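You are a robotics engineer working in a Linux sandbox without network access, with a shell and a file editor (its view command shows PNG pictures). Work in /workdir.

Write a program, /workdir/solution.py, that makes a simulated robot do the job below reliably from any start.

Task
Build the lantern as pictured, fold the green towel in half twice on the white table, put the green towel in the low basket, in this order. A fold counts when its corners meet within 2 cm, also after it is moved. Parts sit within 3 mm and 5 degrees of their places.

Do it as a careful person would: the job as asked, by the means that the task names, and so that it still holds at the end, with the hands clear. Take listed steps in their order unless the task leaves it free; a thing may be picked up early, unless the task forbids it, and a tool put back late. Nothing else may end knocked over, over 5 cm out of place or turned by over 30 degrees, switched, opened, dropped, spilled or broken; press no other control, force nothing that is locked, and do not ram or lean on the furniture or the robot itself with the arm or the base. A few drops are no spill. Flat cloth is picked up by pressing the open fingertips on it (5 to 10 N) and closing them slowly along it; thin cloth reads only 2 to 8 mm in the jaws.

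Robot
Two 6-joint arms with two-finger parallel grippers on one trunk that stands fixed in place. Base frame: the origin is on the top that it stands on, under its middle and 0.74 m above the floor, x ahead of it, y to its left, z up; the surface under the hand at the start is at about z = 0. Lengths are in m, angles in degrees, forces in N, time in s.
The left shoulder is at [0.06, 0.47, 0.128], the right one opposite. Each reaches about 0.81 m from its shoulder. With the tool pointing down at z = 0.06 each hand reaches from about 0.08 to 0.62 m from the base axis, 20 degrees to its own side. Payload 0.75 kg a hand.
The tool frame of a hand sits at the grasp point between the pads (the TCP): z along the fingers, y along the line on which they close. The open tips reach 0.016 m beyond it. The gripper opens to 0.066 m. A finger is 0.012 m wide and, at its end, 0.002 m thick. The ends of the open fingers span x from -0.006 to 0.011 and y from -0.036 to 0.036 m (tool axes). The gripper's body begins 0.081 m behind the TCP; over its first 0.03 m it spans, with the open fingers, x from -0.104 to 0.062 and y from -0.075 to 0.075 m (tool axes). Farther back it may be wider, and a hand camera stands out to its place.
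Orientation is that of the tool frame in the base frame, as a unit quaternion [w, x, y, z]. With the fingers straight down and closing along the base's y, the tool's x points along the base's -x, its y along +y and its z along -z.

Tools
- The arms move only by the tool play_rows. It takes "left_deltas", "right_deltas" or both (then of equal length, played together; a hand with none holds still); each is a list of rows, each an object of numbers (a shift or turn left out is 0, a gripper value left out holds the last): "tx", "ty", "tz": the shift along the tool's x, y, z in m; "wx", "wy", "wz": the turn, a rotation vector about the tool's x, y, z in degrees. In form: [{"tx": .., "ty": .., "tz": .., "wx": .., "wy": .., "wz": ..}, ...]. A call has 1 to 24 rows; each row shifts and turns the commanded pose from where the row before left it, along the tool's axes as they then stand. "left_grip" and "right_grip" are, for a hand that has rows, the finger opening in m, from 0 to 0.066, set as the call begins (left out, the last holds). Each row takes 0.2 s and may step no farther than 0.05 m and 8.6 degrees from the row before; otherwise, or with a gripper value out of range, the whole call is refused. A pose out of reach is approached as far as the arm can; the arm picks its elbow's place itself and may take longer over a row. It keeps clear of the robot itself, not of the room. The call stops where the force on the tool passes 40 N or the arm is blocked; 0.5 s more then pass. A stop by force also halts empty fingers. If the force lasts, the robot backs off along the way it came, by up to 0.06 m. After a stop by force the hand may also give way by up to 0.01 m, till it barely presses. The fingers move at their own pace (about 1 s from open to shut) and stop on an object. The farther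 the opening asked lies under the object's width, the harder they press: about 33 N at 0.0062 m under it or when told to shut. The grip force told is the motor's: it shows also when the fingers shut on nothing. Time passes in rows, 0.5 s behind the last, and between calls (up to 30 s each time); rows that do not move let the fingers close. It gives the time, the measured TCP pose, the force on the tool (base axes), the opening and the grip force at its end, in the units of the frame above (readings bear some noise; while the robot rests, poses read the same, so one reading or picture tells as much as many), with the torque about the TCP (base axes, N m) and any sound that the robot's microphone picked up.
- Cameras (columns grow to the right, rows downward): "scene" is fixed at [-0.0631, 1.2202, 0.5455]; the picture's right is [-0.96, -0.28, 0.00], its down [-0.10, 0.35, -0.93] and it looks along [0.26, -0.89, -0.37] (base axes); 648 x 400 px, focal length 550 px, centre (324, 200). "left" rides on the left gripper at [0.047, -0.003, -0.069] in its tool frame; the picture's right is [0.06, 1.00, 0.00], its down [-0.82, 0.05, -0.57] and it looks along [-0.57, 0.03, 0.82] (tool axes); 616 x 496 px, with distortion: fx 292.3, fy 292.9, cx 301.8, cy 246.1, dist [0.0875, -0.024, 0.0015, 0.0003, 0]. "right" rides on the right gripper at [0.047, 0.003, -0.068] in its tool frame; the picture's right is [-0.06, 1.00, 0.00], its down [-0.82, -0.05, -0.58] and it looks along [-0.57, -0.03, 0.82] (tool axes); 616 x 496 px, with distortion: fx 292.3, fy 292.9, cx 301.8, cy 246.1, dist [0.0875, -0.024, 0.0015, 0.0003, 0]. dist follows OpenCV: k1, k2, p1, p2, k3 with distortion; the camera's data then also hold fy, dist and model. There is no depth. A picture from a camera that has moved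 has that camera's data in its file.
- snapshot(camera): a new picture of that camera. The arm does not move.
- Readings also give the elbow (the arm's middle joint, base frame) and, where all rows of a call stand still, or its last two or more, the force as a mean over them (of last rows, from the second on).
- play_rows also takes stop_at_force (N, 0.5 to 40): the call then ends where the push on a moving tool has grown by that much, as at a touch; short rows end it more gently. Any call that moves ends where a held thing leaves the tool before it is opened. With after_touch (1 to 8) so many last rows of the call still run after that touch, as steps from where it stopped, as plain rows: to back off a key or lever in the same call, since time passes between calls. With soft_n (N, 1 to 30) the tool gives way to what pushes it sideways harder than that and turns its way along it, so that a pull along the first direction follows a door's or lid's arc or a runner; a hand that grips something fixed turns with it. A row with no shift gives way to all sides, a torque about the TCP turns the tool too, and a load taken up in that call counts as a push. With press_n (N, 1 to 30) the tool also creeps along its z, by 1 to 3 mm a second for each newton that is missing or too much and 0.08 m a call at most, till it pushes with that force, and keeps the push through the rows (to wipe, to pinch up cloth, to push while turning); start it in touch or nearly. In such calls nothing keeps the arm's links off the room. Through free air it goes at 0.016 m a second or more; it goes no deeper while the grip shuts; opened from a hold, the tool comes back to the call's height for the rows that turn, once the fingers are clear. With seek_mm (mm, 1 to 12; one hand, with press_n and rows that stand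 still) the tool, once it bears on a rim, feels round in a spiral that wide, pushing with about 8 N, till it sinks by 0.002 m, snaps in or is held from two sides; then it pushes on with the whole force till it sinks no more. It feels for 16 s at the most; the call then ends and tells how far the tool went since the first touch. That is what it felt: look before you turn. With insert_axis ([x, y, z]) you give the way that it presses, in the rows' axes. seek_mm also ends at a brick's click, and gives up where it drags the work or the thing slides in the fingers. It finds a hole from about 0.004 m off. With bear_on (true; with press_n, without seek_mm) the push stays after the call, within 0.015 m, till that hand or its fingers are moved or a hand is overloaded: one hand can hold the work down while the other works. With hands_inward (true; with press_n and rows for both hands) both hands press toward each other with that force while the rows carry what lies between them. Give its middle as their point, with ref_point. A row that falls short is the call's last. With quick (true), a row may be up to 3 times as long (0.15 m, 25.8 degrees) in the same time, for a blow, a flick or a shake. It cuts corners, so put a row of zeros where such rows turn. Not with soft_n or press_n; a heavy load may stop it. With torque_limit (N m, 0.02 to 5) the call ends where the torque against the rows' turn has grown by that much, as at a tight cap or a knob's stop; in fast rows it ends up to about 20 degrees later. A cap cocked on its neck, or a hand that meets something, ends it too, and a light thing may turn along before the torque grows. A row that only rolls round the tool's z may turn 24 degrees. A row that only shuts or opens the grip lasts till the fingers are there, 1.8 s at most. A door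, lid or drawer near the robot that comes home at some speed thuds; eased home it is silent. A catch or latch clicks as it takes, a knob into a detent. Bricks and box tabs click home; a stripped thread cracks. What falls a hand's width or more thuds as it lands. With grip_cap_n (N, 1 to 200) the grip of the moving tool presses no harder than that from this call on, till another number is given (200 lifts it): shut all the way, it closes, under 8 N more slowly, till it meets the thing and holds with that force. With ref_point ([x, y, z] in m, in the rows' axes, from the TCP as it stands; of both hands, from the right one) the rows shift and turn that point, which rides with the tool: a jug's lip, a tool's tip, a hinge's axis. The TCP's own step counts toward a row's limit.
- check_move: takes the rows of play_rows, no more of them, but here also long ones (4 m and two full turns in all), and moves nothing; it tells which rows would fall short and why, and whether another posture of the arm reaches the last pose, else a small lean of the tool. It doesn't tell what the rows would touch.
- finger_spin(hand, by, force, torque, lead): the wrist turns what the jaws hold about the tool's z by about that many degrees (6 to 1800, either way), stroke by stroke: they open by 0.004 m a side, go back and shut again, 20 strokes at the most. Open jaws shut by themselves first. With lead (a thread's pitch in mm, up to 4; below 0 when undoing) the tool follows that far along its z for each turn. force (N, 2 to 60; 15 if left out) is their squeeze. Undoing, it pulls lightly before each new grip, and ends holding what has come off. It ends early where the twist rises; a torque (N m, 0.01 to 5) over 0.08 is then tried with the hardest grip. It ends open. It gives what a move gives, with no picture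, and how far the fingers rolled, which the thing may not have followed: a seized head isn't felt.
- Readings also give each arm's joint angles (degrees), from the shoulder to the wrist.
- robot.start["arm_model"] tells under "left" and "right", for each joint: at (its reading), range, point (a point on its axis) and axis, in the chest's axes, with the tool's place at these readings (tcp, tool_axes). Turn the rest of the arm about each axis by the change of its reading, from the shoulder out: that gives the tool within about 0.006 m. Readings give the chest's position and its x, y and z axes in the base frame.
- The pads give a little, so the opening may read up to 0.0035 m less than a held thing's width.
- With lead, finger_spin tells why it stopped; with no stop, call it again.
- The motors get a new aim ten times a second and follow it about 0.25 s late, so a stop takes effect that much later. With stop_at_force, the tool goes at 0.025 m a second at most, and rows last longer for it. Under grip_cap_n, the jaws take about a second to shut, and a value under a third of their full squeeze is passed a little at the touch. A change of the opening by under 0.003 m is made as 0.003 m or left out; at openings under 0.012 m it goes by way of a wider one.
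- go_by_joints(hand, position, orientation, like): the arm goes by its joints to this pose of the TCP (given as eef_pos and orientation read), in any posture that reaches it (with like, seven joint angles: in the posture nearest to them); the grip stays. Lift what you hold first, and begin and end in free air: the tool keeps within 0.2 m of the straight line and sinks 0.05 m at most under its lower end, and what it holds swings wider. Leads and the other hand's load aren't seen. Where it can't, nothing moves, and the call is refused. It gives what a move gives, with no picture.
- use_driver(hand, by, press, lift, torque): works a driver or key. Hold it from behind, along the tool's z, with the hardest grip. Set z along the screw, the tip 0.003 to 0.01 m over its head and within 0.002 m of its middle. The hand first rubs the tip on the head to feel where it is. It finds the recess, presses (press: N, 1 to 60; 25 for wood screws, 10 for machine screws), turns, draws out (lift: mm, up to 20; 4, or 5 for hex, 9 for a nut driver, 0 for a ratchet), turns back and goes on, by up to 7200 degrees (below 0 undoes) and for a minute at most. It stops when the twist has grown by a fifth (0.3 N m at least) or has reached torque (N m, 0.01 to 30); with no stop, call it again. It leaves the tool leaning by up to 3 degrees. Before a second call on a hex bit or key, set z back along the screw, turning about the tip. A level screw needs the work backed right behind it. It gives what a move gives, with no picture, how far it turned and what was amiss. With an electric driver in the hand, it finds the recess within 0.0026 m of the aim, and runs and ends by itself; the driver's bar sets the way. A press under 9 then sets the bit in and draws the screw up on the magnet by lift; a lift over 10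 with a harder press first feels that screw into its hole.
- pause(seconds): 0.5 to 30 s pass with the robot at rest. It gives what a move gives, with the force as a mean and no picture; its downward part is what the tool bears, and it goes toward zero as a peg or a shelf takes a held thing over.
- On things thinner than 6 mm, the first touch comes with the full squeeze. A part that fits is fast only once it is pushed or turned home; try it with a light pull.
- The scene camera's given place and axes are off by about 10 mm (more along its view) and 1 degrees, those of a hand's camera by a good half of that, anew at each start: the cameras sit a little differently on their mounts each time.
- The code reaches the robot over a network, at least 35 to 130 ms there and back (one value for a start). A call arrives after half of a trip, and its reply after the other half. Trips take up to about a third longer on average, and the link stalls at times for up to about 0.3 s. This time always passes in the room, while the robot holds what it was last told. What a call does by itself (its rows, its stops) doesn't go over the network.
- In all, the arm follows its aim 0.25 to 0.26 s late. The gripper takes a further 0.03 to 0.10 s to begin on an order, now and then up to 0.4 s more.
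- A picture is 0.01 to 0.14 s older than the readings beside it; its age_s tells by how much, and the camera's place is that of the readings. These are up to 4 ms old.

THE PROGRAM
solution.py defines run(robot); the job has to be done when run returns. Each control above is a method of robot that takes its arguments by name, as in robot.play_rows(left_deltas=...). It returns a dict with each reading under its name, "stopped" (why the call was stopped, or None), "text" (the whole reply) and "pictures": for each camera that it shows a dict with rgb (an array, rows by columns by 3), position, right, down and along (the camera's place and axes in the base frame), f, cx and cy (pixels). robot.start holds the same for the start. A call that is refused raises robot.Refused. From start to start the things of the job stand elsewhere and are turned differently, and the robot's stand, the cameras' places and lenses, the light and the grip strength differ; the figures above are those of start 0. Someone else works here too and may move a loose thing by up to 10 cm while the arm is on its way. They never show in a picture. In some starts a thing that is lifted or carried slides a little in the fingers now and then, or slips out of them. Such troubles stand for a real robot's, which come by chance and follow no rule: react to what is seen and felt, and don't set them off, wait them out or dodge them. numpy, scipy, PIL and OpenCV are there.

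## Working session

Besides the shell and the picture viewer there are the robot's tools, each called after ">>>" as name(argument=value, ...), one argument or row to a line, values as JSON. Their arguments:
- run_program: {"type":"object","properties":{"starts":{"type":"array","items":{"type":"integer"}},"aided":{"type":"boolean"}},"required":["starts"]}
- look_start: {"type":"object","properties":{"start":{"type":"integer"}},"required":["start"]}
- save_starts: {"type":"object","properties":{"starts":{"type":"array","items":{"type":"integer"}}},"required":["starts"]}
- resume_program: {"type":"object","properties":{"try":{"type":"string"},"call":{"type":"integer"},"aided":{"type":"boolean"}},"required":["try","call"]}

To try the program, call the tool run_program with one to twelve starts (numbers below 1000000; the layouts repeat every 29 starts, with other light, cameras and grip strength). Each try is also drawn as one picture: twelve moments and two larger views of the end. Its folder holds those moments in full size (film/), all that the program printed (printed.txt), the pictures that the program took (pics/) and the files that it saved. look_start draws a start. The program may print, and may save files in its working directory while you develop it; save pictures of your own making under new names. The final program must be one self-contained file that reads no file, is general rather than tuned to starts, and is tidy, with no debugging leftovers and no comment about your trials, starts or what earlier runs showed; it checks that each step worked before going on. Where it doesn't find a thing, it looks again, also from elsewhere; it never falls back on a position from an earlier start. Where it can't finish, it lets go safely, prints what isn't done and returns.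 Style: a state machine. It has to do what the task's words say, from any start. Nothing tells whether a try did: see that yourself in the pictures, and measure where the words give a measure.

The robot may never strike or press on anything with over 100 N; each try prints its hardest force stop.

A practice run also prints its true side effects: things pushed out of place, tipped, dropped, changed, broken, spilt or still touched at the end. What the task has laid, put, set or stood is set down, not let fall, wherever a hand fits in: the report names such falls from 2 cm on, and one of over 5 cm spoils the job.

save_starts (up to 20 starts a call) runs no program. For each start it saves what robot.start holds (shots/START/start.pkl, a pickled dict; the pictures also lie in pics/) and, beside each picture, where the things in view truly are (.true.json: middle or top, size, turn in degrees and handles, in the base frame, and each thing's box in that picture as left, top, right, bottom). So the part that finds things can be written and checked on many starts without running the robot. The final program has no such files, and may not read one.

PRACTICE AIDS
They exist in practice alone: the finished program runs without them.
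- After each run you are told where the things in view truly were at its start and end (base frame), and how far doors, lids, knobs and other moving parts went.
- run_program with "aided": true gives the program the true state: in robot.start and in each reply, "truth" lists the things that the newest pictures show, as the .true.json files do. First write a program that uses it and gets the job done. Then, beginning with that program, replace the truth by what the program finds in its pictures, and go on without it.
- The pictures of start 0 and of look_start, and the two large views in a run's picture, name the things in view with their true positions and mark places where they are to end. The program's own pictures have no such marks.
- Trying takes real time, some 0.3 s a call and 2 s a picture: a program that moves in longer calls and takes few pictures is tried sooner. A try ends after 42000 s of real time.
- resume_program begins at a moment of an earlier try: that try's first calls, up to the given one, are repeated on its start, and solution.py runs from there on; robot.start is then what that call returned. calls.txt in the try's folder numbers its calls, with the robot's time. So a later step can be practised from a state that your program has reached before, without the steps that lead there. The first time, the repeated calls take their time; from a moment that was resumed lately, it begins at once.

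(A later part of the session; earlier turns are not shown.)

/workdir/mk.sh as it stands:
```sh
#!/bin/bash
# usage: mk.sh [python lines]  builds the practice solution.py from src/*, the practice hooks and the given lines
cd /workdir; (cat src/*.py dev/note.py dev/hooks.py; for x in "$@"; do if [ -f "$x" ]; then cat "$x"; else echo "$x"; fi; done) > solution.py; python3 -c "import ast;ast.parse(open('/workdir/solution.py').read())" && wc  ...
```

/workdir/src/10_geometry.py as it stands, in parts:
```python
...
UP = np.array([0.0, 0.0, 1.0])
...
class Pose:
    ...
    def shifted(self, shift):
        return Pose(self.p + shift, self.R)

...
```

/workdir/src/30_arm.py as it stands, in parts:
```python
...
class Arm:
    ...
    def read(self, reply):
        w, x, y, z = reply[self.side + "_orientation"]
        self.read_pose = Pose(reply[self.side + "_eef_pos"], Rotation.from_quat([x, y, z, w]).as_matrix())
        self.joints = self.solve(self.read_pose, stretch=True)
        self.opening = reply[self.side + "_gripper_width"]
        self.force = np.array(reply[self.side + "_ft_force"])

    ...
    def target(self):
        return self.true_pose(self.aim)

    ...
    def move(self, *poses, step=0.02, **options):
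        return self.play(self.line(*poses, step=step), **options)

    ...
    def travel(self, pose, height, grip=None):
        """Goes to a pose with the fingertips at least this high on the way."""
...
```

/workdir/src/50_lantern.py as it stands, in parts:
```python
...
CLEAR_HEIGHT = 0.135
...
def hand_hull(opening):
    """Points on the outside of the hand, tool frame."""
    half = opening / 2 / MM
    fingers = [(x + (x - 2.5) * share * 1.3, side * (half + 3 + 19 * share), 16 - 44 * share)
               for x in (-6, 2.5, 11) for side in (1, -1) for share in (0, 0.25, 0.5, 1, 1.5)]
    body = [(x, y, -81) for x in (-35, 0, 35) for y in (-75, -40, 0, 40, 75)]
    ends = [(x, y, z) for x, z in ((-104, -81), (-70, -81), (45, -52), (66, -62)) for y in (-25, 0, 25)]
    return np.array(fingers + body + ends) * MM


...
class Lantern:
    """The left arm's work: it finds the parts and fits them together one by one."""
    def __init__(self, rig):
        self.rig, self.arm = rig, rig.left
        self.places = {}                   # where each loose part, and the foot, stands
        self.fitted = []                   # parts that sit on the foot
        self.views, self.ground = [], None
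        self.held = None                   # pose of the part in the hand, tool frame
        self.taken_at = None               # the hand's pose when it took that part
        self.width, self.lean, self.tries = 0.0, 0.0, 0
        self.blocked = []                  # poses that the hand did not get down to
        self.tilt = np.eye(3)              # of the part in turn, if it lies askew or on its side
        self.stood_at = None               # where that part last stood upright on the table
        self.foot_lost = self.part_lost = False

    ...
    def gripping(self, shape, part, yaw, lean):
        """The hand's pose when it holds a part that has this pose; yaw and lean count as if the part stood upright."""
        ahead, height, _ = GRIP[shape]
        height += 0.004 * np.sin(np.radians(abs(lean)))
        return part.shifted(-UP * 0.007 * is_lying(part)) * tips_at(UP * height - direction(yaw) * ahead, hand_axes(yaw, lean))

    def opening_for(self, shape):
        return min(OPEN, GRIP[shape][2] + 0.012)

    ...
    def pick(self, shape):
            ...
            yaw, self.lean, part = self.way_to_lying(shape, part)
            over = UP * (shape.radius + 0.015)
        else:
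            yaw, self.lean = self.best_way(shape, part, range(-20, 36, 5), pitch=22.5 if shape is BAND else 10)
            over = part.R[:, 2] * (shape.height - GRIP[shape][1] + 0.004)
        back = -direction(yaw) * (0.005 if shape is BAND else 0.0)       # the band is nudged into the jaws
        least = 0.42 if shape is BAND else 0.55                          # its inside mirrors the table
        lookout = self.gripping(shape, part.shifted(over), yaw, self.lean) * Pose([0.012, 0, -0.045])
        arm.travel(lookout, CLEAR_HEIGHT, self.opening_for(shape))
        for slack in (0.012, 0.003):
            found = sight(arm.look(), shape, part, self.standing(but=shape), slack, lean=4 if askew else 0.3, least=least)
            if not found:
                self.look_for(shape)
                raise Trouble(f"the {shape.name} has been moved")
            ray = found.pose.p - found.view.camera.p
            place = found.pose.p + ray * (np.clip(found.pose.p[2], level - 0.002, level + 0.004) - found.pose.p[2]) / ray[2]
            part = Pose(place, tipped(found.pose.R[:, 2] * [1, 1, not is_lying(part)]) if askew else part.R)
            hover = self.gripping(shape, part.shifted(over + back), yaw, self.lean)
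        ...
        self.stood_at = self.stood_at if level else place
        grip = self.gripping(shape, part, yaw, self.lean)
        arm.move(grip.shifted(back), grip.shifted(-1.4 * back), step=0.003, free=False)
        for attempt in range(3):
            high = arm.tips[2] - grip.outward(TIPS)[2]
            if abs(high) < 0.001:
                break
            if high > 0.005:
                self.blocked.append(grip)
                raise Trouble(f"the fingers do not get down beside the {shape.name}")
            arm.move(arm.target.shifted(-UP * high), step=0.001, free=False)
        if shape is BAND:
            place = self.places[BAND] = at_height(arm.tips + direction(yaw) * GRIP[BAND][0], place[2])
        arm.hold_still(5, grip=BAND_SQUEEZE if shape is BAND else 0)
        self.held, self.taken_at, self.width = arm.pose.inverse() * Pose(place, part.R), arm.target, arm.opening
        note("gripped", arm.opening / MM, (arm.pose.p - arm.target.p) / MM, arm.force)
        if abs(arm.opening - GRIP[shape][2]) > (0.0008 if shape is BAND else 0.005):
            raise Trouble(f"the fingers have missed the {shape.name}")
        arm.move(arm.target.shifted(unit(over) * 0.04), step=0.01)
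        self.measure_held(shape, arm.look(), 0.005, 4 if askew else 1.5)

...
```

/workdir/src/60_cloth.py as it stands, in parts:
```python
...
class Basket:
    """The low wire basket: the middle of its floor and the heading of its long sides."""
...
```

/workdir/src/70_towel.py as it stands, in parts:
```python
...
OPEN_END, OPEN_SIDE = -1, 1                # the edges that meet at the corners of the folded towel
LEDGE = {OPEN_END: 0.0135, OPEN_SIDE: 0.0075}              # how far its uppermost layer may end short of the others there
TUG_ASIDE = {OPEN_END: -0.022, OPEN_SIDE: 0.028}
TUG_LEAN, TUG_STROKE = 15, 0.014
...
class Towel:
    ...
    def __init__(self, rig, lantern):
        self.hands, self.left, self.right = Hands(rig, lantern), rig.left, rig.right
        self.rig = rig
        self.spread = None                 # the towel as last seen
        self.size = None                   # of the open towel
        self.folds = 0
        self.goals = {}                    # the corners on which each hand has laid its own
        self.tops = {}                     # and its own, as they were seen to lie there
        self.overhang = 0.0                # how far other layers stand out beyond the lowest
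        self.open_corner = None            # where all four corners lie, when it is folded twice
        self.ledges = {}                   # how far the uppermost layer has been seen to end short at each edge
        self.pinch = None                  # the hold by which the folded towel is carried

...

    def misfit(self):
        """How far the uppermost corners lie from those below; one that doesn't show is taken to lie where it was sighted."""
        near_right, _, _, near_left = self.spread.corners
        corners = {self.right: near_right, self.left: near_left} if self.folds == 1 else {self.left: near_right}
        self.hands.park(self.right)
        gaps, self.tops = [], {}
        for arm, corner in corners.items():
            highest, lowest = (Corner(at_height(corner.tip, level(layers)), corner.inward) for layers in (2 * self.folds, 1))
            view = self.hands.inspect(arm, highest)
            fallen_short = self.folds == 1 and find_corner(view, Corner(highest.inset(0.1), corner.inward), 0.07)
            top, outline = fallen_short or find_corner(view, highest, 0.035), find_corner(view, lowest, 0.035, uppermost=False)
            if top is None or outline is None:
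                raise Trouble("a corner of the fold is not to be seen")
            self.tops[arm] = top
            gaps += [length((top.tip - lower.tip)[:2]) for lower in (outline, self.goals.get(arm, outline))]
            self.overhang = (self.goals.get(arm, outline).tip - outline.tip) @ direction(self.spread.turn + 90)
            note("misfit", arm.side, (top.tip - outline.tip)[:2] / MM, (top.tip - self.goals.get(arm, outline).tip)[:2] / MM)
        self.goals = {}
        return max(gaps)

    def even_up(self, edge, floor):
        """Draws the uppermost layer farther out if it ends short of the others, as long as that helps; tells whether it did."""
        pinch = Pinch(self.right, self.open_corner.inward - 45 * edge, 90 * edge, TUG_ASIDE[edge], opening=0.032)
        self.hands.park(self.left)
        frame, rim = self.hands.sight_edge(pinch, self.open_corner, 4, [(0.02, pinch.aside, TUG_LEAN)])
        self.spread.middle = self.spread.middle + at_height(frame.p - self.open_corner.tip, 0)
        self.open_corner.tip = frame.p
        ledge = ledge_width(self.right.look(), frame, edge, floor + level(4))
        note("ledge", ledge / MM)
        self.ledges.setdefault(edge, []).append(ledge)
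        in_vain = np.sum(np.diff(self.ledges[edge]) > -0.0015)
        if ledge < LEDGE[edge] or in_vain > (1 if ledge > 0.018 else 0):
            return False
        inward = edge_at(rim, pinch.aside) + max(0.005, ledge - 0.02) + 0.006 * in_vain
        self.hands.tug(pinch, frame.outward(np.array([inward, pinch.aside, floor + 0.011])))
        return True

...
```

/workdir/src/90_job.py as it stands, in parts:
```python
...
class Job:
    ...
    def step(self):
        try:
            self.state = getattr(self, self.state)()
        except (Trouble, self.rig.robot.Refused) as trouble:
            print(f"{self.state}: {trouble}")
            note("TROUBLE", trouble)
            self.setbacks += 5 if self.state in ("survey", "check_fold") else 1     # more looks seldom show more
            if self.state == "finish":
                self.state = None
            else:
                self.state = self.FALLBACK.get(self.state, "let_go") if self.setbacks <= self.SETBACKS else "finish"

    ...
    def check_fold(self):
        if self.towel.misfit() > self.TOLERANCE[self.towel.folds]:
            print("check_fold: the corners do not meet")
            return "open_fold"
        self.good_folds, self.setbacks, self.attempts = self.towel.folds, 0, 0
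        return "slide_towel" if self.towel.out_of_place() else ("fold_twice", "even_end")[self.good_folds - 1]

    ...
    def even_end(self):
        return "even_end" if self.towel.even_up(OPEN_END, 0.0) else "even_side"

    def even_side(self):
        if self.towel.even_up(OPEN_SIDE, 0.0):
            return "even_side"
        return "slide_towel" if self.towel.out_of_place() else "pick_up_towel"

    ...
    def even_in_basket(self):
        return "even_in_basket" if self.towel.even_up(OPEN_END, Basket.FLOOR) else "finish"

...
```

```bash
cd /workdir; cat runs/214_start403/printed.txt | head -30; ls runs/214_start403/pics | tail -70 | grep png | tr '\n' ' '; cat dev/pm.py; cat dev/hooks.py
```

```text
fold_once: the fingers have missed the towel
check_fold: the corners do not meet
open_fold: the fingers have missed the towel
Done.
490_left.png 492_left.png 494_left.png 496_right.png 500_left.png 503_left.png 520_left.png 526_left.png 528_left.png 530_left.png 533_right.png 534_right.png 548_right.png 549_right.png 552_right.png 553_right.png 566_right.png 567_right.png 588_left.png 590_left.png 593_right.png 594_right.png 596_right.png 597_right.png 599_right.png 617_right.png 620_right.png 622_right.png 624_right.png 631_right.png 633_right.png 636_right.png 637_right.png 651_right.png 652_right.png import sys,glob,cv2,numpy as np
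run,cols,k=sys.argv[1],int(sys.argv[2]),float(sys.argv[3]); ims=[]
for n in sys.argv[4:]:
    im=cv2.imread(glob.glob('/workdir/runs/%s/pics/%03d_*.png'%(run,int(n)))[0]); im=cv2.resize(cv2.rotate(im,cv2.ROTATE_180),None,fx=k,fy=k,interpolation=cv2.INTER_AREA)
    im=np.uint8(np.clip(im*(215/np.percentile(im,95)),0,255)); cv2.putText(im,n,(4,16),0,0.55,(0,255,255),1); ims.append(im)
ims+=[ims[0]*0]*(-len(ims)%cols); cv2.imwrite('/workdir/out/m.png',np.vstack([np.hstack(ims[i:i+cols]) for i in range(0,len(ims),cols)]))

import io
class Counted:
    def __init__(s,r,n): s.r=r; s.n=n; s.start=r.start; s.Refused=r.Refused
    def __getattr__(s,k):
        f=getattr(s.r,k)
        def g(**kw):
            s.n+=1; out=f(**kw)
            if out.get('stopped'): note('STOPPED',s.n,out['stopped'])
            return out
        return g
class Pick(pickle.Pickler):
    def persistent_id(s,o):
        if isinstance(o,Counted): return ('robot',)
        if isinstance(o,Shape): return ('shape',o.name)
        if isinstance(o,View): return ('none',)
        if isinstance(o,type) and globals().get(o.__name__) is o: return ('class',o.__name__)
class Unpick(pickle.Unpickler):
    def persistent_load(s,p):
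        return {'robot':lambda:s.robot,'shape':lambda:globals()[p[1].upper()],'none':lambda:None,'class':lambda:globals()[p[1]]}[p[0]]()
LAST=[]; BAIL=2; MEND=False; RESUME=None; UNTIL=None; PATCH=lambda job:None
def tr(job,tag):
    if not job.rig.robot.start.get('truth'): return
    r=job.rig.robot.r.snapshot(camera='scene'); job.rig.robot.n+=1
    t=[x for x in r.get('truth') or [] if x['name']=='green towel']
    if not t: return
    t=t[0]; c=np.array(t['own_corners']); LAST[:]=[c]; f=lambda c:' '.join('%d,%d,%d'%tuple(np.round(p*1e3)) for p in c)
    note('TRUTH',f(c),'| rel',' '.join('%d,%d'%tuple(np.round((p-c[2])[:2]*1e3)) for p in c[[0,1,3]]),'| out',f(np.array(t['corners'])),'top %d open %.2f'%(t['top_z']*1e3,t['lies_open']))
def tints(job,run):
    import glob
    fs=sorted(glob.glob('/workdir/runs/%s*/v0*.pkl'%run))[:30]; ds=[pickle.load(open(f,'rb')) for f in fs]
    for a in (job.rig.left,job.rig.right):
        vs=[View(d['pic'],a) for d in [d for d in ds if d['side']==a.side][:10]]; a.tint=np.median([v.white/v.white[1] for v in vs],axis=0)
def run(robot):
    if RESUME:
        import glob
        u=Unpick(open(glob.glob('/workdir/runs/%s*/ck%03d.pkl'%RESUME)[0],'rb')); u.robot=robot=Counted(robot,RESUME[1]); job=u.load()
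    else:
        robot=Counted(robot,0); job=Job(robot)
    job.attempts=getattr(job,'attempts',0); job.good_folds=getattr(job,'good_folds',job.towel.folds if job.towel else 0); job.in_basket=False; PATCH(job); t0=time.time()
    while job.state and job.state!=UNTIL:
        Pick(open('ck%03d.pkl'%robot.n,'wb')).dump(job); note('==',job.state,'call',robot.n,'real',int(time.time()-t0))
        st=job.state; job.step()
        if job.towel and (job.setbacks>=BAIL or job.state=='open_fold' and not MEND) or job.setbacks>=BAIL+3: break
        if st in ('open_flap','slide_towel','fold_once','fold_twice','pick_up_towel','lay_in_basket','let_go','open_fold','even_end','even_side','even_in_basket') : tr(job,st)
    Pick(open('ck%03d.pkl'%robot.n,'wb')).dump(job); note('== end',job.state,'call',robot.n,'real',int(time.time()-t0))
def resume_from(table):
    global RESUME
    RESUME=table[START]
R76={130:('076_start130',351),131:('076_start131',298),132:('076_start132',313),133:('076_start133',326),134:('076_start134',380),136:('076_start136',431),137:('076_start137',323)}
Lantern.tilt=np.eye(3); Lantern.part_lost=False; Lantern.stood_at=None
Lantern.blocked=[]
```

```bash
cd /workdir; ls runs/214_start403/pics | grep png | tail -75 | tr '\n' ' '
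```

```text
216_right.png 219_left.png 223_right.png 225_right.png 228_left.png 248_left.png 251_right.png 254_left.png 258_right.png 285_left.png 288_right.png 291_left.png 295_right.png 298_left.png 312_left.png 314_left.png 316_left.png 318_left.png 320_right.png 332_left.png 349_left.png 351_left.png 353_left.png 355_left.png 369_left.png 371_left.png 373_left.png 375_left.png 377_right.png 388_left.png 399_right.png 400_left.png 408_left.png 410_left.png 412_left.png 414_left.png 416_right.png 419_left.png 421_right.png 446_left.png 490_left.png 492_left.png 494_left.png 496_right.png 500_left.png 503_left.png 520_left.png 526_left.png 528_left.png 530_left.png 533_right.png 534_right.png 548_right.png 549_right.png 552_right.png 553_right.png 566_right.png 567_right.png 588_left.png 590_left.png 593_right.png 594_right.png 596_right.png 597_right.png 599_right.png 617_right.png 620_right.png 622_right.png 624_right.png 631_right.png 633_right.png 636_right.png 637_right.png 651_right.png 652_right.png 
```

```bash
cd /workdir; python3 dev/pm.py 214_start403 5 0.5 312 314 316 318 320 332 349 351 369 371 373 375 377 388 408 410 412 414 416 419 421 446 490 492 494
```

```text
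(no output)
```

View /workdir/out/m.png

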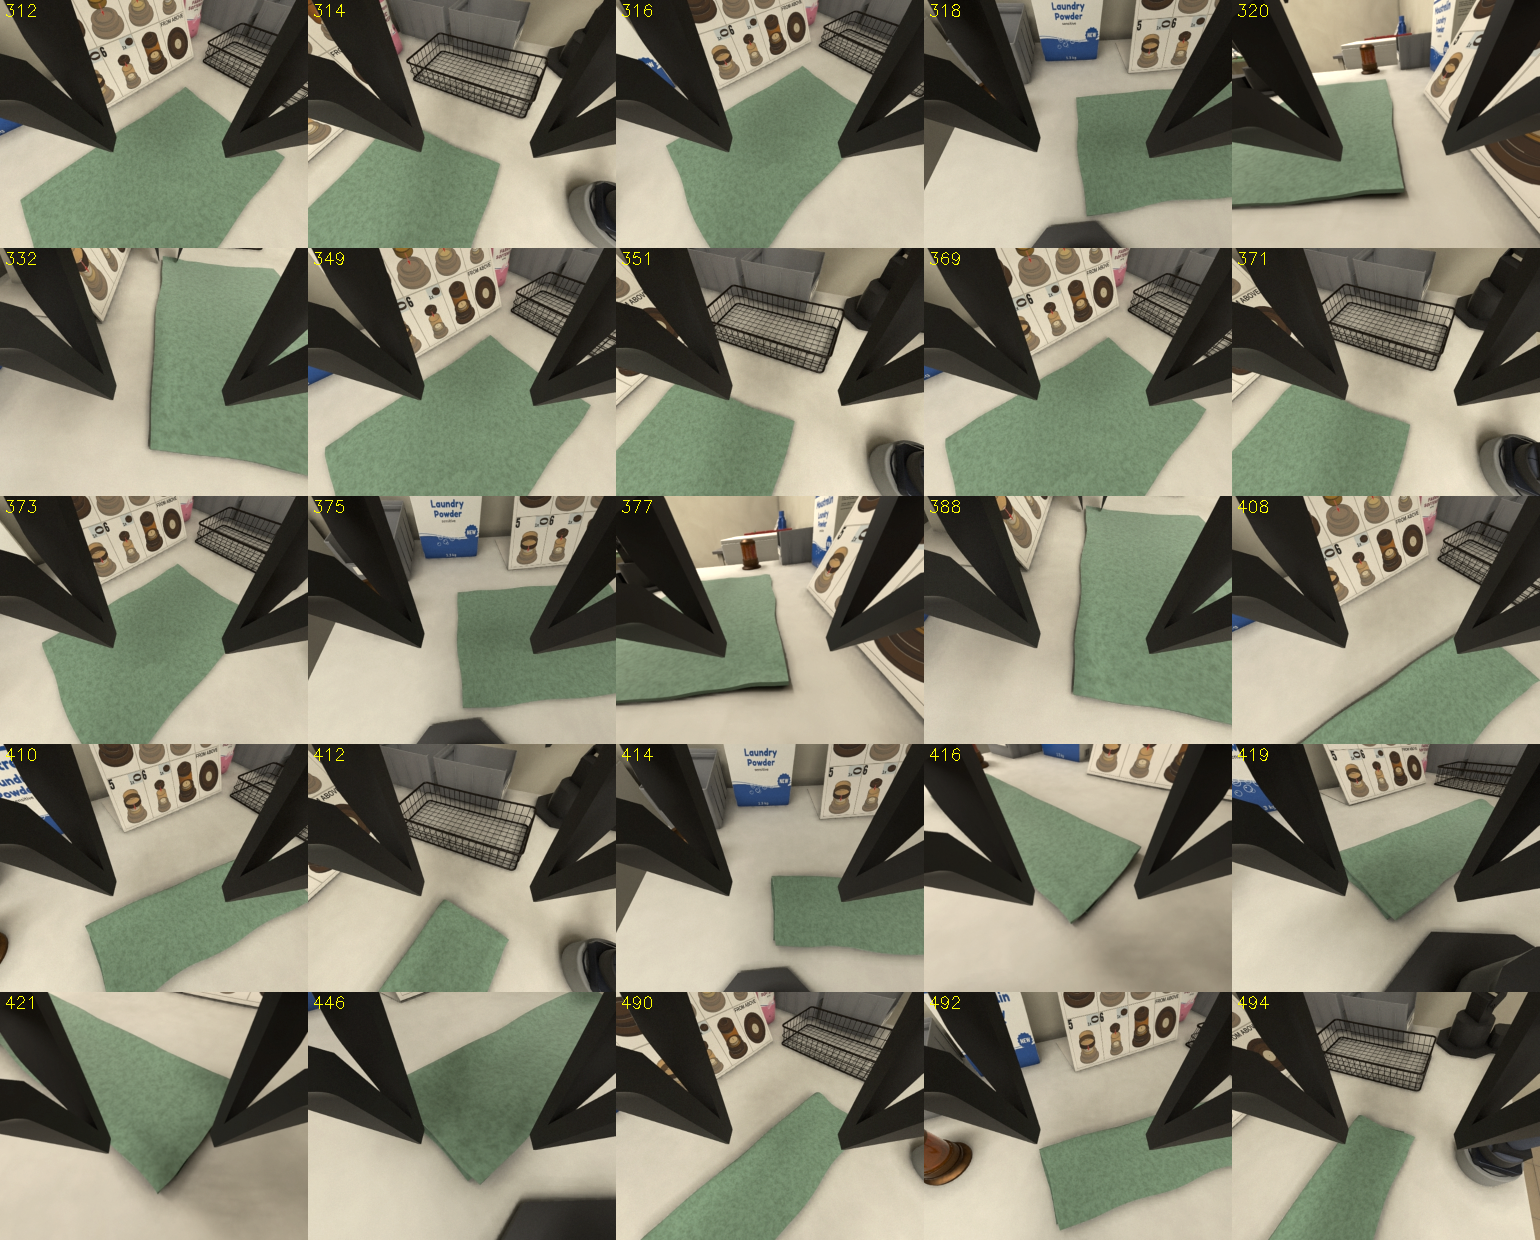

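```bash
cd /workdir; python3 dev/pm.py 214_start403 4 0.62 416 419 496 500 503 530 533 548 552 566 594 597 599 637 651 652; grep -n -E "^ *(4[2-9][0-9])\b" runs/214_start403/calls.txt | cut -c1-170 | sed -n '1,5p;24,27p;60,70p'
```

```text
420:420 709.9 s play_rows
421:421 711.1 s play_rows
422:422 713.6 s play_rows
423:423 716.2 s play_rows
424:424 718.4 s play_rows
443:443 755.1 s snapshot
444:444 758.1 s play_rows
445:445 758.2 s snapshot
446:446 762.7 s play_rows
479:479 820.6 s snapshot
480:480 825.9 s play_rows
481:481 830.3 s play_rows
482:482 830.4 s snapshot
483:483 830.7 s snapshot
484:484 831.7 s play_rows
485:485 834.3 s play_rows
486:486 835.6 s play_rows
487:487 836.5 s play_rows
488:488 837.2 s play_rows
489:489 838.0 s play_rows
```

View /workdir/out/m.png

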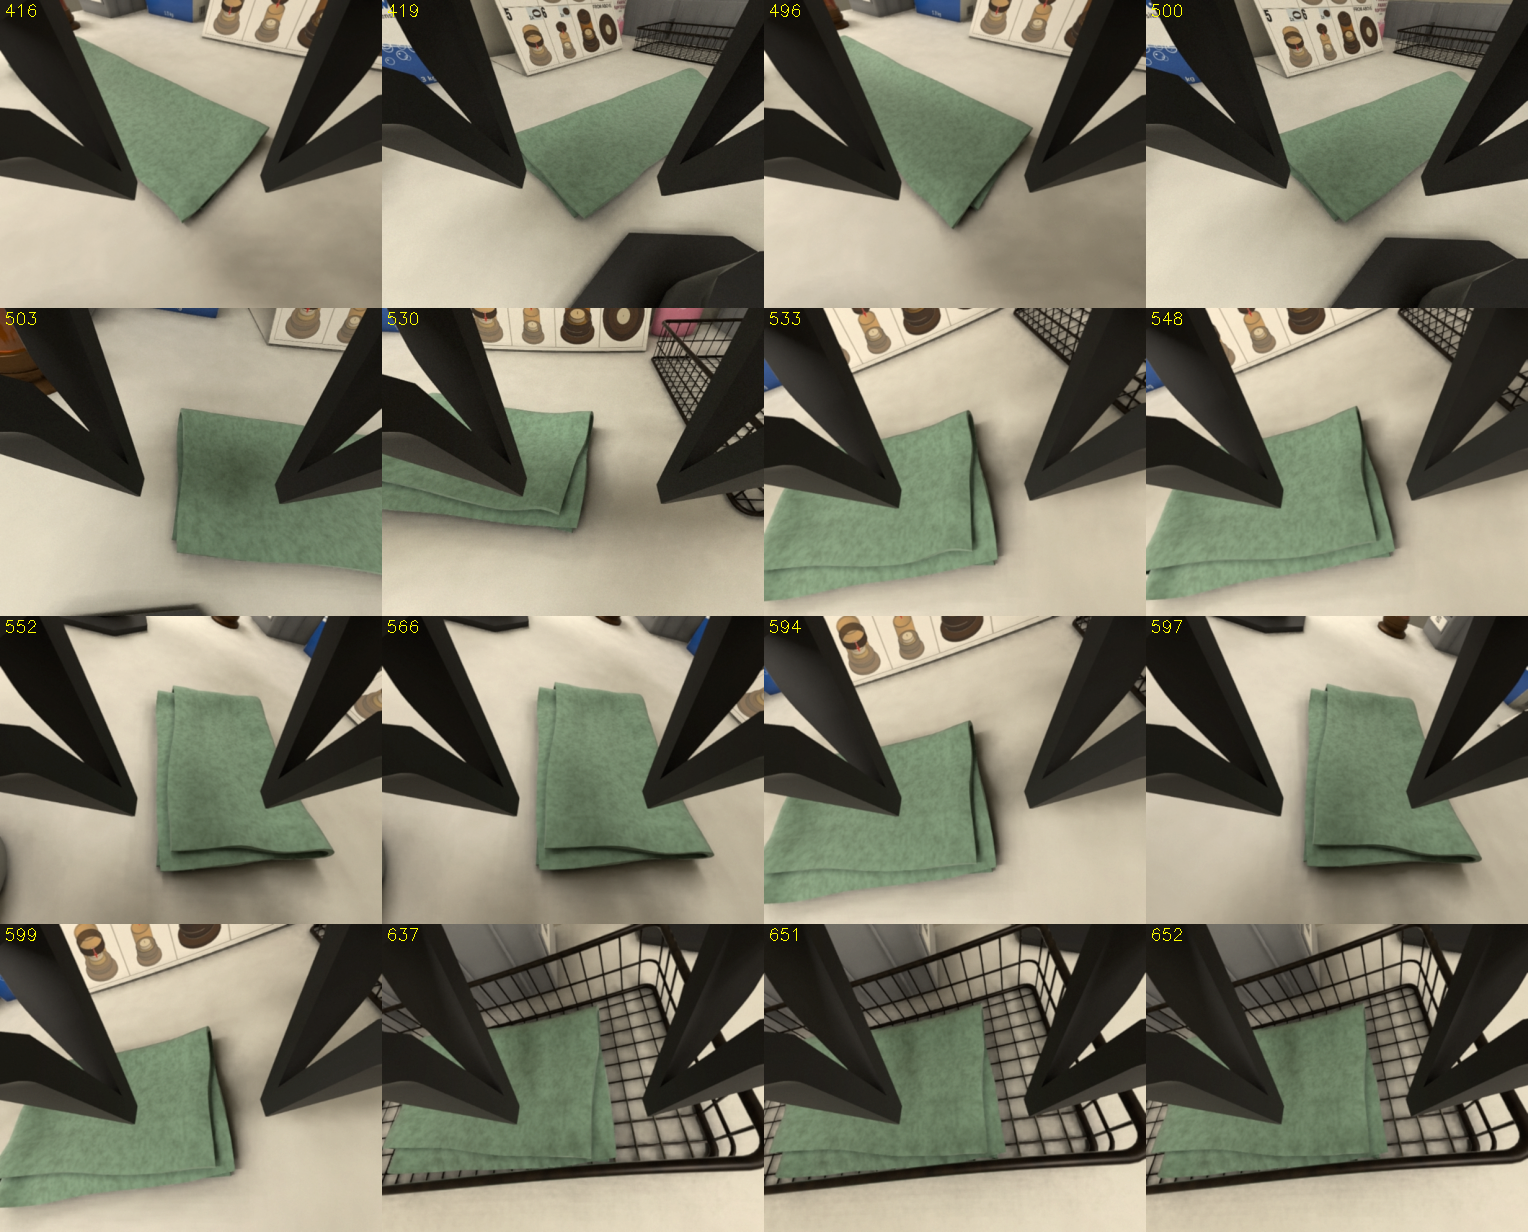

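```bash
cd /workdir; cp -r src bak_src_24; cat dev/t_tugs.py; grep -n -A22 "^class Basket" src/60_cloth.py; for r in 175 176 177 197 201 209; do for d in runs/${r}_*; do awk '/== even_in_basket/{f=1} f&&/ledge|tips|TROUBLE/{print}' $d/notes.txt | cut -c1-70 | tr '\n' '|'; echo " $d"; done; done | grep tips | head -50
```

```text
import glob,re,sys,numpy as np
rows=[]
for f in sorted(sum([glob.glob('/workdir/runs/%s_*/notes.txt'%a) for a in sys.argv[1:]],[])):
    L=open(f).read().split('\n'); st=''; T=None
    def tr(l): return np.array([[int(x) for x in c.split(',')] for c in l.split('|')[0].split()[1:]])
    for i,l in enumerate(L):
        if l.startswith('=='): st=l.split()[1]
        if l.startswith('ledge'): ledge=float(l.split()[1])
        if l.startswith('TRUTH'): T=tr(l)
        if l.startswith('tips') and T is not None and st!='even_side':
            v=[float(x) for x in re.findall(r'-?\d+\.\d*',l)]; nx=[tr(m) for m in L[i:i+5] if m.startswith('TRUTH')]
            if not nx: continue
            ax=0 if st=='even_in_basket' else 1; p=-(T[:,ax]-T[0,ax]); d=-(nx[0]-T)[:,ax]
            rows.append((st,v[2],'%s z%.1f F%.0f L%d p%s  moved %s'%(f.split('/')[-2].replace('_start',':'),v[2],v[5],ledge,p[1:],d)))
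for r in sorted(rows): print(r[0][5:8],r[2])
157:class Basket:
158-    """The low wire basket: the middle of its floor and the heading of its long sides."""
159-
160-    LENGTH, WIDTH, HEIGHT = 0.368, 0.188, 0.068    # of its rim
161-    FLOOR = 0.005
162-
163-    def __init__(self, middle, turn):
164-        self.frame, self.middle, self.turn = Pose(middle, about_z(turn)), middle, turn
165-
166-    def clearance(self, points):
167-        beyond = np.abs(self.frame.inward(points)) - [self.LENGTH / 2, self.WIDTH / 2, self.HEIGHT]
168-        return np.where(beyond.max(1) > 0, np.linalg.norm(np.maximum(beyond, 0), axis=1), beyond.max(1)).min()
169-
170-    def overstep(self, points):
171-        """How far beyond its walls those of the points lie that are lower than its rim."""
172-        beyond = np.abs(self.frame.inward(points)) - [self.LENGTH / 2, self.WIDTH / 2, self.HEIGHT]
173-        return beyond[beyond[:, 2] < 0.003, :2].max()
174-
175-
176-def find_basket(views, near, sides_needed, turns=np.arange(-90, 90, 1.5)):
177-    """The basket near a place, by the dark wire of its rim; None unless so many of its sides show."""
178-    chart = Chart(near - 0.42, near + 0.42, 0.003)
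179-    wire, seen = np.zeros((2, *chart.shape), np.float32)
ledge 28.0|tips [ 274.  -304.7    8.5] [ 0.3 -0.5  9.2] room -18.9|ledge 20.0|tips [ 261.  -304.7    8.5] [-0.8  0.8  9. ] room -18.7|ledge 20.0| runs/175_start295
ledge 29.0|tips [ 280.3 -397.2   10. ] [-1.   0.5  9.2] room -20.7|ledge 26.0|tips [ 275.1 -388.6   10. ] [-1.   1.1  8.1] room -12.3|ledge 20.0|tips [ 260.1 -394.7    8.5] [-1.4  0.6 11.6] room -18.5|ledge 11.0| runs/175_start299
ledge 15.0|tips [ 298.7 -397.2    8.5] [-0.8  0.4  8.9] room -16.2|ledge 11.0| runs/175_start326
ledge 16.0|tips [ 345.  -399.6   11.5] [1.  0.2 7.6] room -21.2|ledge 8.0| runs/175_start327
ledge 16.0|tips [ 260.8 -195.    11.5] [ 0.5 -0.2  7.5] room -14.2|ledge 9.0| runs/175_start329
ledge 24.0|tips [ 344.5 -424.4   11.5] [-0.3  0.5  9.7] room -37.3|ledge 15.0|tips [ 341.5 -424.4   11.5] [ 0.2  0.2 10.8] room -34.4|ledge 9.0| runs/175_start352
ledge 17.0|tips [ 300.2 -405.8    8.5] [-2.8  0.1 12.5] room -19.6|ledge 7.0| runs/176_start334
ledge 15.0|tips [ 246.5 -410.6   11.5] [-1.2  0.1  5.4] room -21.5|ledge 14.0| runs/176_start335
ledge 17.0|tips [ 263.8 -197.9   10. ] [-0.9  1.   9.1] room -23.1|ledge 12.0| runs/176_start338
ledge 17.0|tips [ 267.3 -419.6    8.5] [-1.8 -0.8 12.7] room -28.2|ledge 10.0| runs/176_start341
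ledge 21.0|tips [ 285.8 -402.3    8.5] [-1.7  0.6 12.9] room -7.6|ledge 14.0|tips [ 279.  -399.4   14.5] [-1.  -1.3  9.1] room -4.8|ledge 13.0| runs/176_start343
ledge 18.0|tips [ 274.5 -402.1   10. ] [ 0.1 -0.5  6.9] room -25.8|ledge 8.0| runs/176_start344
ledge 23.0|tips [ 231.3 -205.4    7. ] [-0.7 -0.7  9.6] room -24.6|ledge 19.0|tips [ 215.1 -209.3    7. ] [1.4 0.  9.5] room -8.3|ledge 19.0|TROUBLE the basket is in the hand's way| runs/176_start345
ledge 19.0|tips [ 285.5 -408.     8.5] [0.2 0.4 5.3] room -20.1|ledge 18.0|tips [ 269.8 -410.     1. ] [-8.1 -2.6 20.9] room -18.8|ledge 7.0| runs/197_start362
ledge 18.0|tips [ 269.5 -296.     8.5] [-1.3 -1.5 11.8] room -14.8|ledge 8.0| runs/197_start366
ledge 14.0|tips [ 273.4 -400.6   11.5] [-1.   0.  12.2] room -17.6|ledge -3.0| runs/201_start371
ledge 17.0|tips [ 273.8 -411.9   10. ] [-1.  -0.8  8.1] room -25.3|ledge 9.0| runs/209_start372
ledge 17.0|tips [ 284.5 -400.7    7. ] [-0.6  0.3 10.6] room -21.5|ledge 8.0| runs/209_start384
ledge 17.0|tips [ 258. -203.   10.] [1.  0.5 6.2] room -19.4|ledge 13.0| runs/209_start387
ledge 18.0|tips [ 261.8 -401.8   10. ] [-0.2 -0.2 11.2] room -16.3|ledge 14.0|tips [ 252.  -393.8   10. ] [-0.8  1.5  9.7] room -7.8|ledge 8.0| runs/209_start389
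```

```bash
cd /workdir; cat > dev/t_led.py <<'E'
import glob,sys,numpy as np
rows=[]
def tr(l): return np.array([[int(x) for x in c.split(',')] for c in l.split('|')[0].split()[1:]])
for f in sorted(glob.glob('/workdir/runs/*/notes.txt')):
    L=open(f).read().split('\n'); st=''; T=None
    for i,l in enumerate(L):
        if l.startswith('=='): st=l.split()[1]
        if l.startswith('TRUTH'): T=tr(l)
        if l.startswith('ledge') and st=='even_in_basket' and T is not None:
            rows.append((float(l.split()[1]),np.linalg.norm(T[:,None,:2]-T[:,:2],axis=2).max()))
import collections
d=collections.defaultdict(list)
for a,b in rows: d[a].append(round(b))
for k in sorted(d): print(k,sorted(d[k]))
E
python3 dev/t_led.py
```

```text
Traceback (most recent call last):
  File "/workdir/dev/t_led.py", line 8, in <module>
    if l.startswith('TRUTH'): T=tr(l)
                                ~~^^^
  File "/workdir/dev/t_led.py", line 3, in tr
    def tr(l): return np.array([[int(x) for x in c.split(',')] for c in l.split('|')[0].split()[1:]])
                                 ~~~^^^
ValueError: invalid literal for int() with base 10: 'start'
```

```bash
cd /workdir; sed -i "s#sorted(glob.glob('/workdir/runs/\*/notes.txt'))#[f for f in sorted(glob.glob('/workdir/runs/*/notes.txt')) if int(f.split('/')[-2][:3])>=175]#" dev/t_led.py; python3 dev/t_led.py
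```

```text
-3.0 [14]
6.0 [13]
7.0 [10, 24]
8.0 [9, 10, 10, 12, 13]
9.0 [9, 10, 11, 13, 19]
10.0 [10, 10, 13, 14, 29]
11.0 [8, 10, 11, 15, 24]
12.0 [10, 11, 17]
13.0 [10, 12, 13, 14, 17, 17, 22]
14.0 [10, 12, 15, 16]
15.0 [13, 19, 19]
16.0 [14, 14]
17.0 [14, 15, 16, 17, 19, 20]
18.0 [13, 16, 18, 19]
19.0 [17, 20, 20]
20.0 [23, 25, 27]
21.0 [22]
23.0 [22]
24.0 [24]
26.0 [29]
28.0 [27]
29.0 [34]
```

```bash
cd /workdir; python3 - <<'E'
import re
def sub(f,a,b):
    s=open(f).read(); assert s.count(a)==1,(f,a,s.count(a)); open(f,'w').write(s.replace(a,b))
T='src/70_towel.py'; J='src/90_job.py'; L='src/50_lantern.py'
sub(T,"LEDGE = {OPEN_END: 0.0135, OPEN_SIDE: 0.0075}              # how far its uppermost layer may end short of the others there\n","")
sub(T,'''    def even_up(self, edge, floor):
        """Draws the uppermost layer farther out if it ends short of the others, as long as that helps; tells whether it did."""''',
'''    def even_up(self, edge, allowed, floor=0.0):
        """Draws the uppermost layer out if it ends too far short of the others, as long as that helps; tells whether it did."""''')
sub(T,"if ledge < LEDGE[edge] or","if ledge < allowed or")
sub(J,"even_up(OPEN_END, 0.0)","even_up(OPEN_END, 0.0135)")
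sub(J,"even_up(OPEN_SIDE, 0.0)","even_up(OPEN_SIDE, 0.0075)")
sub(J,"even_up(OPEN_END, Basket.FLOOR)","even_up(OPEN_END, 0.0175, Basket.FLOOR)")
sub(T,'''    def misfit(self):
        """How far the uppermost corners lie from those below; one that doesn't show is taken to lie where it was sighted."""''',
'''    def corners_meet(self, tolerance):
        """Whether the uppermost corners lie on those below; one that doesn't show is taken to lie where it was sighted."""''')
sub(T,'''        self.goals = {}
        return max(gaps)''','''        if max(gaps) > tolerance:
            return False
        self.goals = {}
        return True''')
sub(J,"if self.towel.misfit() > self.TOLERANCE[self.towel.folds]:","if not self.towel.corners_meet(self.TOLERANCE[self.towel.folds]):")
sub(L,"((-104, -81), (-70, -81),","((-104, -140), (-104, -81), (-70, -81),")
sub(L,"        self.blocked = []                  # poses that the hand did not get down to\n","        self.blocked = []                  # poses that the hand set out for and did not get down to\n")
sub(L,'''        arm.travel(lookout, CLEAR_HEIGHT, self.opening_for(shape))
        for slack in (0.012, 0.003):''','''        self.blocked.append(self.gripping(shape, part, yaw, self.lean))
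        arm.travel(lookout, CLEAR_HEIGHT, self.opening_for(shape))
        for slack in (0.012, 0.003):''')
sub(L,"                self.blocked.append(grip)\n","")
sub(L,'''            arm.move(arm.target.shifted(-UP * high), step=0.001, free=False)
''','''            arm.move(arm.target.shifted(-UP * high), step=0.001, free=False)
        self.blocked.pop()
''')
sub(J,'''            self.setbacks += 5 if self.state in ("survey", "check_fold") else 1     # more looks seldom show more
''','''            grave = isinstance(trouble, Jam) or self.state in ("survey", "check_fold")      # more of the same seldom helps
            self.setbacks += 5 if grave else 1
''')
E
grep -n "class Jam" -B8 -A4 src/10_geometry.py; sed -i 's/^Lantern.blocked=\[\]//' dev/hooks.py; cat >> dev/hooks.py <<'E'
Lantern.blocked=[]
E
./mk.sh BAIL=13 MEND=True "UNTIL={393:'find_basket'}.get(globals().get('START'))"; cat dev/note.py
```

```text
16-class Trouble(Exception):
17-    """A step has not worked; the state machine decides what follows."""
18-
19-
20-class Slip(Trouble):
21-    """What the fingers held has left them."""
22-
23-
24:class Jam(Trouble):
25-    """A hand has met too much force."""
26-
27-
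28-# ---------------------------------------------------------------- geometry
2388 solution.py

import time, pickle, os
np.set_printoptions(precision=1,suppress=True,linewidth=200)
START=int(os.getcwd().split('start')[-1]) if 'start' in os.getcwd() else -1
LOG=[]
def note(*a):
    print(*['[%.2f %.2f]'%(x.match,x.extent) if isinstance(x,Sighting) else '%.1f'%x if isinstance(x,float) else x for x in a],file=open('notes.txt','a'))
_look=Arm.look
def look(self):
    r=self.rig.robot.snapshot(camera=self.side); p=r['pictures'][self.side]
    LOG.append(dict(side=self.side,pic=p,joints=self.joints,opening=self.opening,errors=self.errors.copy(),mount=(self.mount.p,self.mount.R),truth=r.get('truth')))
    pickle.dump(LOG[-1],open('v%03d.pkl'%(len(LOG)-1),'wb')); note('#',len(LOG)-1)
    return View(p,self)
Arm.look=look
```

>>> run_program(
  starts=[393,403],
)

```text
start 393: the program ran to its end; ended at 297 s after 184 calls; force stops 0; side effects: none; picture: runs/216_start393/film.png
truly, at the start (base frame, m): lantern foot middle [0.123, 0.089, 0.015], turned 93.0 degrees; lantern cup middle [0.277, 0.417, 0.007], turned -162.0 degrees; lantern tealight middle [0.242, 0.202, 0.009], turned -162.0 degrees; lantern glass middle [0.5, 0.201, 0.035], turned -82.0 degrees; lantern band middle [0.317, 0.298, 0.008], turned 112.0 degrees; lantern crown middle [0.159, 0.291, 0.013], turned -77.0 degrees; green towel middle [0.371, -0.112, 0.004], its own corners [[0.237, -0.346, 0.003], [0.378, -0.221, 0.008], [0.489, 0.13, 0.003], [0.402, -0.053, 0.008]], 81% lying open; white table top [0.35, -0.1, 0.0], turned -90.0 degrees; low basket top [0.363, -0.461, 0.004], turned -87.0 degrees; leaflet middle [0.627, -0.117, 0.133], turned -91.0 degrees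; low basket middle [0.363, -0.461, 0.034], turned -87.0 degrees; laundry powder box middle [0.7, 0.25, 0.118], turned -90.0 degrees
truly, at the end (base frame, m): lantern foot middle [0.389, 0.414, 0.015], turned 176.0 degrees; lantern cup middle [0.388, 0.414, 0.031], turned -161.0 degrees; lantern tealight middle [0.389, 0.414, 0.037], turned -112.0 degrees; lantern glass middle [0.39, 0.414, 0.059], turned -62.0 degrees; lantern band middle [0.39, 0.414, 0.032], turned 128.0 degrees; lantern crown middle [0.389, 0.413, 0.1], turned -26.0 degrees; green towel middle [0.371, -0.112, 0.004], its own corners [[0.237, -0.346, 0.003], [0.378, -0.221, 0.008], [0.489, 0.13, 0.003], [0.402, -0.053, 0.008]], 81% lying open; white table top [0.35, -0.1, 0.0], turned -90.0 degrees; low basket top [0.363, -0.461, 0.004], turned -87.0 degrees; low basket middle [0.363, -0.461, 0.034], turned -87.0 degrees; parts bin middle [0.65, 0.46, 0.063], turned -90.0 degrees; laundry powder box middle [0.7, 0.25, 0.118], turned -90.0 degrees; parts bin middle [0.395, -0.66, 0.063], turned -90.0 degrees
truly, parts that move: washing machine start button slides from 0 (shut) to 2 (open) mm: -0 at the start, -0 to -0 on the way, -0 at the end
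place_foot: stopped in row 7 (left hand): the held thing left the tool
place_foot: the foot has been moved

start 403: the program ran to its end; ended at 770 s after 450 calls; force stops 0; side effects: none; picture: runs/216_start403/film.png
truly, at the start (base frame, m): lantern foot middle [0.25, 0.51, 0.015], turned 92.0 degrees; lantern cup middle [0.289, 0.637, 0.007], turned 18.0 degrees; lantern tealight middle [0.455, 0.515, 0.009], turned 28.0 degrees; lantern glass middle [0.413, 0.386, 0.035], turned -54.0 degrees; lantern band middle [0.353, 0.486, 0.008], turned -2.0 degrees; lantern crown middle [0.24, 0.386, 0.013], turned 20.0 degrees; green towel middle [0.371, 0.088, 0.004], its own corners [[0.237, -0.146, 0.003], [0.378, -0.021, 0.008], [0.489, 0.33, 0.003], [0.402, 0.147, 0.008]], 81% lying open; white table top [0.35, 0.1, 0.0], turned -90.0 degrees; low basket top [0.35, -0.254, 0.004], turned -90.0 degrees; parts bin middle [0.395, -0.46, 0.063], turned -90.0 degrees; low basket middle [0.35, -0.254, 0.034], turned -90.0 degrees; parts bin middle [0.65, -0.46, 0.063], turned -90.0 degrees; fabric softener middle [0.7, -0.25, 0.132], turned -90.0 degrees
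truly, at the end (base frame, m): lantern foot middle [0.402, 0.617, 0.015], turned 102.0 degrees; lantern glass middle [0.402, 0.617, 0.059], turned -25.0 degrees; lantern band middle [0.402, 0.617, 0.032], turned 26.0 degrees; lantern crown middle [0.403, 0.617, 0.1], turned 69.0 degrees; green towel middle [0.353, -0.245, 0.017], its own corners [[0.242, -0.184, 0.007], [0.235, -0.192, 0.01], [0.244, -0.177, 0.021], [0.248, -0.176, 0.025]], 27% lying open; white table top [0.35, 0.1, 0.0], turned -90.0 degrees; low basket top [0.35, -0.254, 0.004], turned -90.0 degrees; parts bin middle [0.395, -0.46, 0.063], turned -90.0 degrees; low basket middle [0.35, -0.254, 0.034], turned -90.0 degrees; parts bin middle [0.65, -0.46, 0.063], turned -90.0 degrees; lid middle [0.7, -0.25, 0.249], turned -90.0 degrees; laundry powder box middle [0.7, 0.45, 0.118], turned -90.0 degrees
pick_part: the tealight has been moved
pick_part: stopped in row 3 (left hand): the held thing left the tool
Done.
```

```bash
cd /workdir; grep "^==" runs/216_start393/notes.txt | head -30; cat runs/214_start393/printed.txt | head -8; sed -n 100,135p runs/214_start393/calls.txt | tr '\n' ';'; ls runs/214_start393/pics | grep png | sed -n 45,75p | tr '\n' ' '; ls dev | tr '\n' ' '
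```

```text
== survey call 0 real 0
== place_foot call 38 real 61
== put_back call 49 real 77
== place_foot call 52 real 80
== put_back call 56 real 84
== place_foot call 59 real 88
== pick_part call 75 real 109
== fit_part call 83 real 118
== check_part call 92 real 131
== pick_part call 93 real 131
== fit_part call 102 real 142
== check_part call 112 real 157
== pick_part call 117 real 161
== fit_part call 130 real 177
== check_part call 139 real 191
== pick_part call 140 real 191
== fit_part call 151 real 206
== check_part call 161 real 225
== pick_part call 163 real 228
== fit_part call 174 real 242
== check_part call 183 real 258
== end find_basket call 184 real 258
fit_part: stopped in row 6 (left hand): the held thing left the tool
check_part: the glass does not sit in its place
pick_part: the glass has been moved
pick_part: stopped in row 3 (left hand): the force on the tool passed its limit at 47 N (the readings are from after the stop)
pick_part: stopped in row 3 (left hand): the force on the tool passed its limit at 47 N (the readings are from after the stop)
pick_part: stopped in row 3 (left hand): the force on the tool passed its limit at 52 N (the readings are from after the stop)
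pick_part: stopped in row 3 (left hand): the force on the tool passed its limit at 49 N (the readings are from after the stop)
pick_part: stopped in row 3 (left hand): the force on the tool passed its limit at 51 N (the readings are from after the stop)
100 169.6 s play_rows;101 171.8 s play_rows;102 174.2 s play_rows;103 175.9 s play_rows;104 177.3 s play_rows;105 177.4 s snapshot;106 179.8 s play_rows;107 180.6 s play_rows;108 182.5 s play_rows;109 185.3 s play_rows;110 185.4 s snapshot;111 187.6 s play_rows;112 187.8 s snapshot;113 190.4 s play_rows;114 190.4 s snapshot;115 194.1 s play_rows;116 194.2 s snapshot;117 195.1 s play_rows;118 195.9 s play_rows;119 197.0 s play_rows;120 199.8 s play_rows;121 203.2 s play_rows;122 203.3 s snapshot;123 205.3 s play_rows;124 205.4 s snapshot;125 206.8 s play_rows;126 208.0 s play_rows;127 210.8 s play_rows;128 215.6 s play_rows;129 216.8 s play_rows;130 216.8 s snapshot;131 217.9 s play_rows;132 218.7 s play_rows;133 219.9 s play_rows;134 223.3 s play_rows;135 224.9 s play_rows;149_left.png 156_left.png 163_left.png 169_left.png 176_left.png 183_left.png 189_left.png 196_left.png 203_left.png 210_left.png 216_left.png 223_left.png 230_left.png 237_left.png 243_left.png 70_orderA.py 90_orderA.py all.sh base0.py bs.py cal1.py cal2.py cal3.py cal4.py cal5.py cal6.py carry.py cloth_lib.py common.py crops.py cy.py cyc.py cyc2.py cyc3.py cyc4.py cyc5.py cyc6.py cyc7.py data.py e1.py e10.py e2.py e3.py e4.py e5.py e6.py e7.py e8.py e9.py exp_band.py exp_cloth1.py exp_cloth2.py exp_cloth3.py exp_cloth4.py exp_cloth5.py exp_cloth6.py exp_cloth7.py exp_cloth8.py exp_fine.py exp_fric.py exp_l1.py exp_step.py exp_tv.py f1.py f2.py f2a.py f2all.py f2stat.py flaps.py flapx.py from031.py gm.py hooks.py hs.py kin0.py left_behind.py lib.py lt.py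 m.sh meas.py montage.py mosaic.py moved.py n.sh nn.sh note.py old_60.py old_70.py p_band.py p_drag.py p_f2.py p_hold.py p_ly.py p_s2.py p_s3.py p_sl2.py p_sl3.py p_snag.py p_take.py p_tug.py pc.py pm.py pp.sh probe.py r068.py relay.py sc.py sc1.py scs.py show.py side.py st.py t.sh t_apex.py t_apex2.py t_basket.py t_cal.py t_cal2.py t_carry.py t_chart.py t_cloth.py t_col.py t_cup.py t_elbow.py t_f1.py t_f2.py t_glass.py t_hold.py t_hold2.py t_hold3.py t_hold4.py t_lay.py t_lay2.py t_lean.py t_led.py t_ledge.py t_ledge2.py t_ledge3.py t_left.py t_left2.py t_ly.py t_p2.py t_parts.py t_pick.py t_reach2.py t_reach3.py t_rims.py t_roll.py t_room2.py t_seq.py t_side.py t_survey.py t_sweep.py t_tea.py t_tea2.py t_tugs.py t_w.py t_weave.py t_wide.py t_wide2.py t_zoom.py tails.py tb.py td.py tk.py truth.py tt.py tug.py tugb.py tw.py unused.py v.py vc.py vis0.py vm.py vv.py vz.py x.py x1.py xb.py 
```

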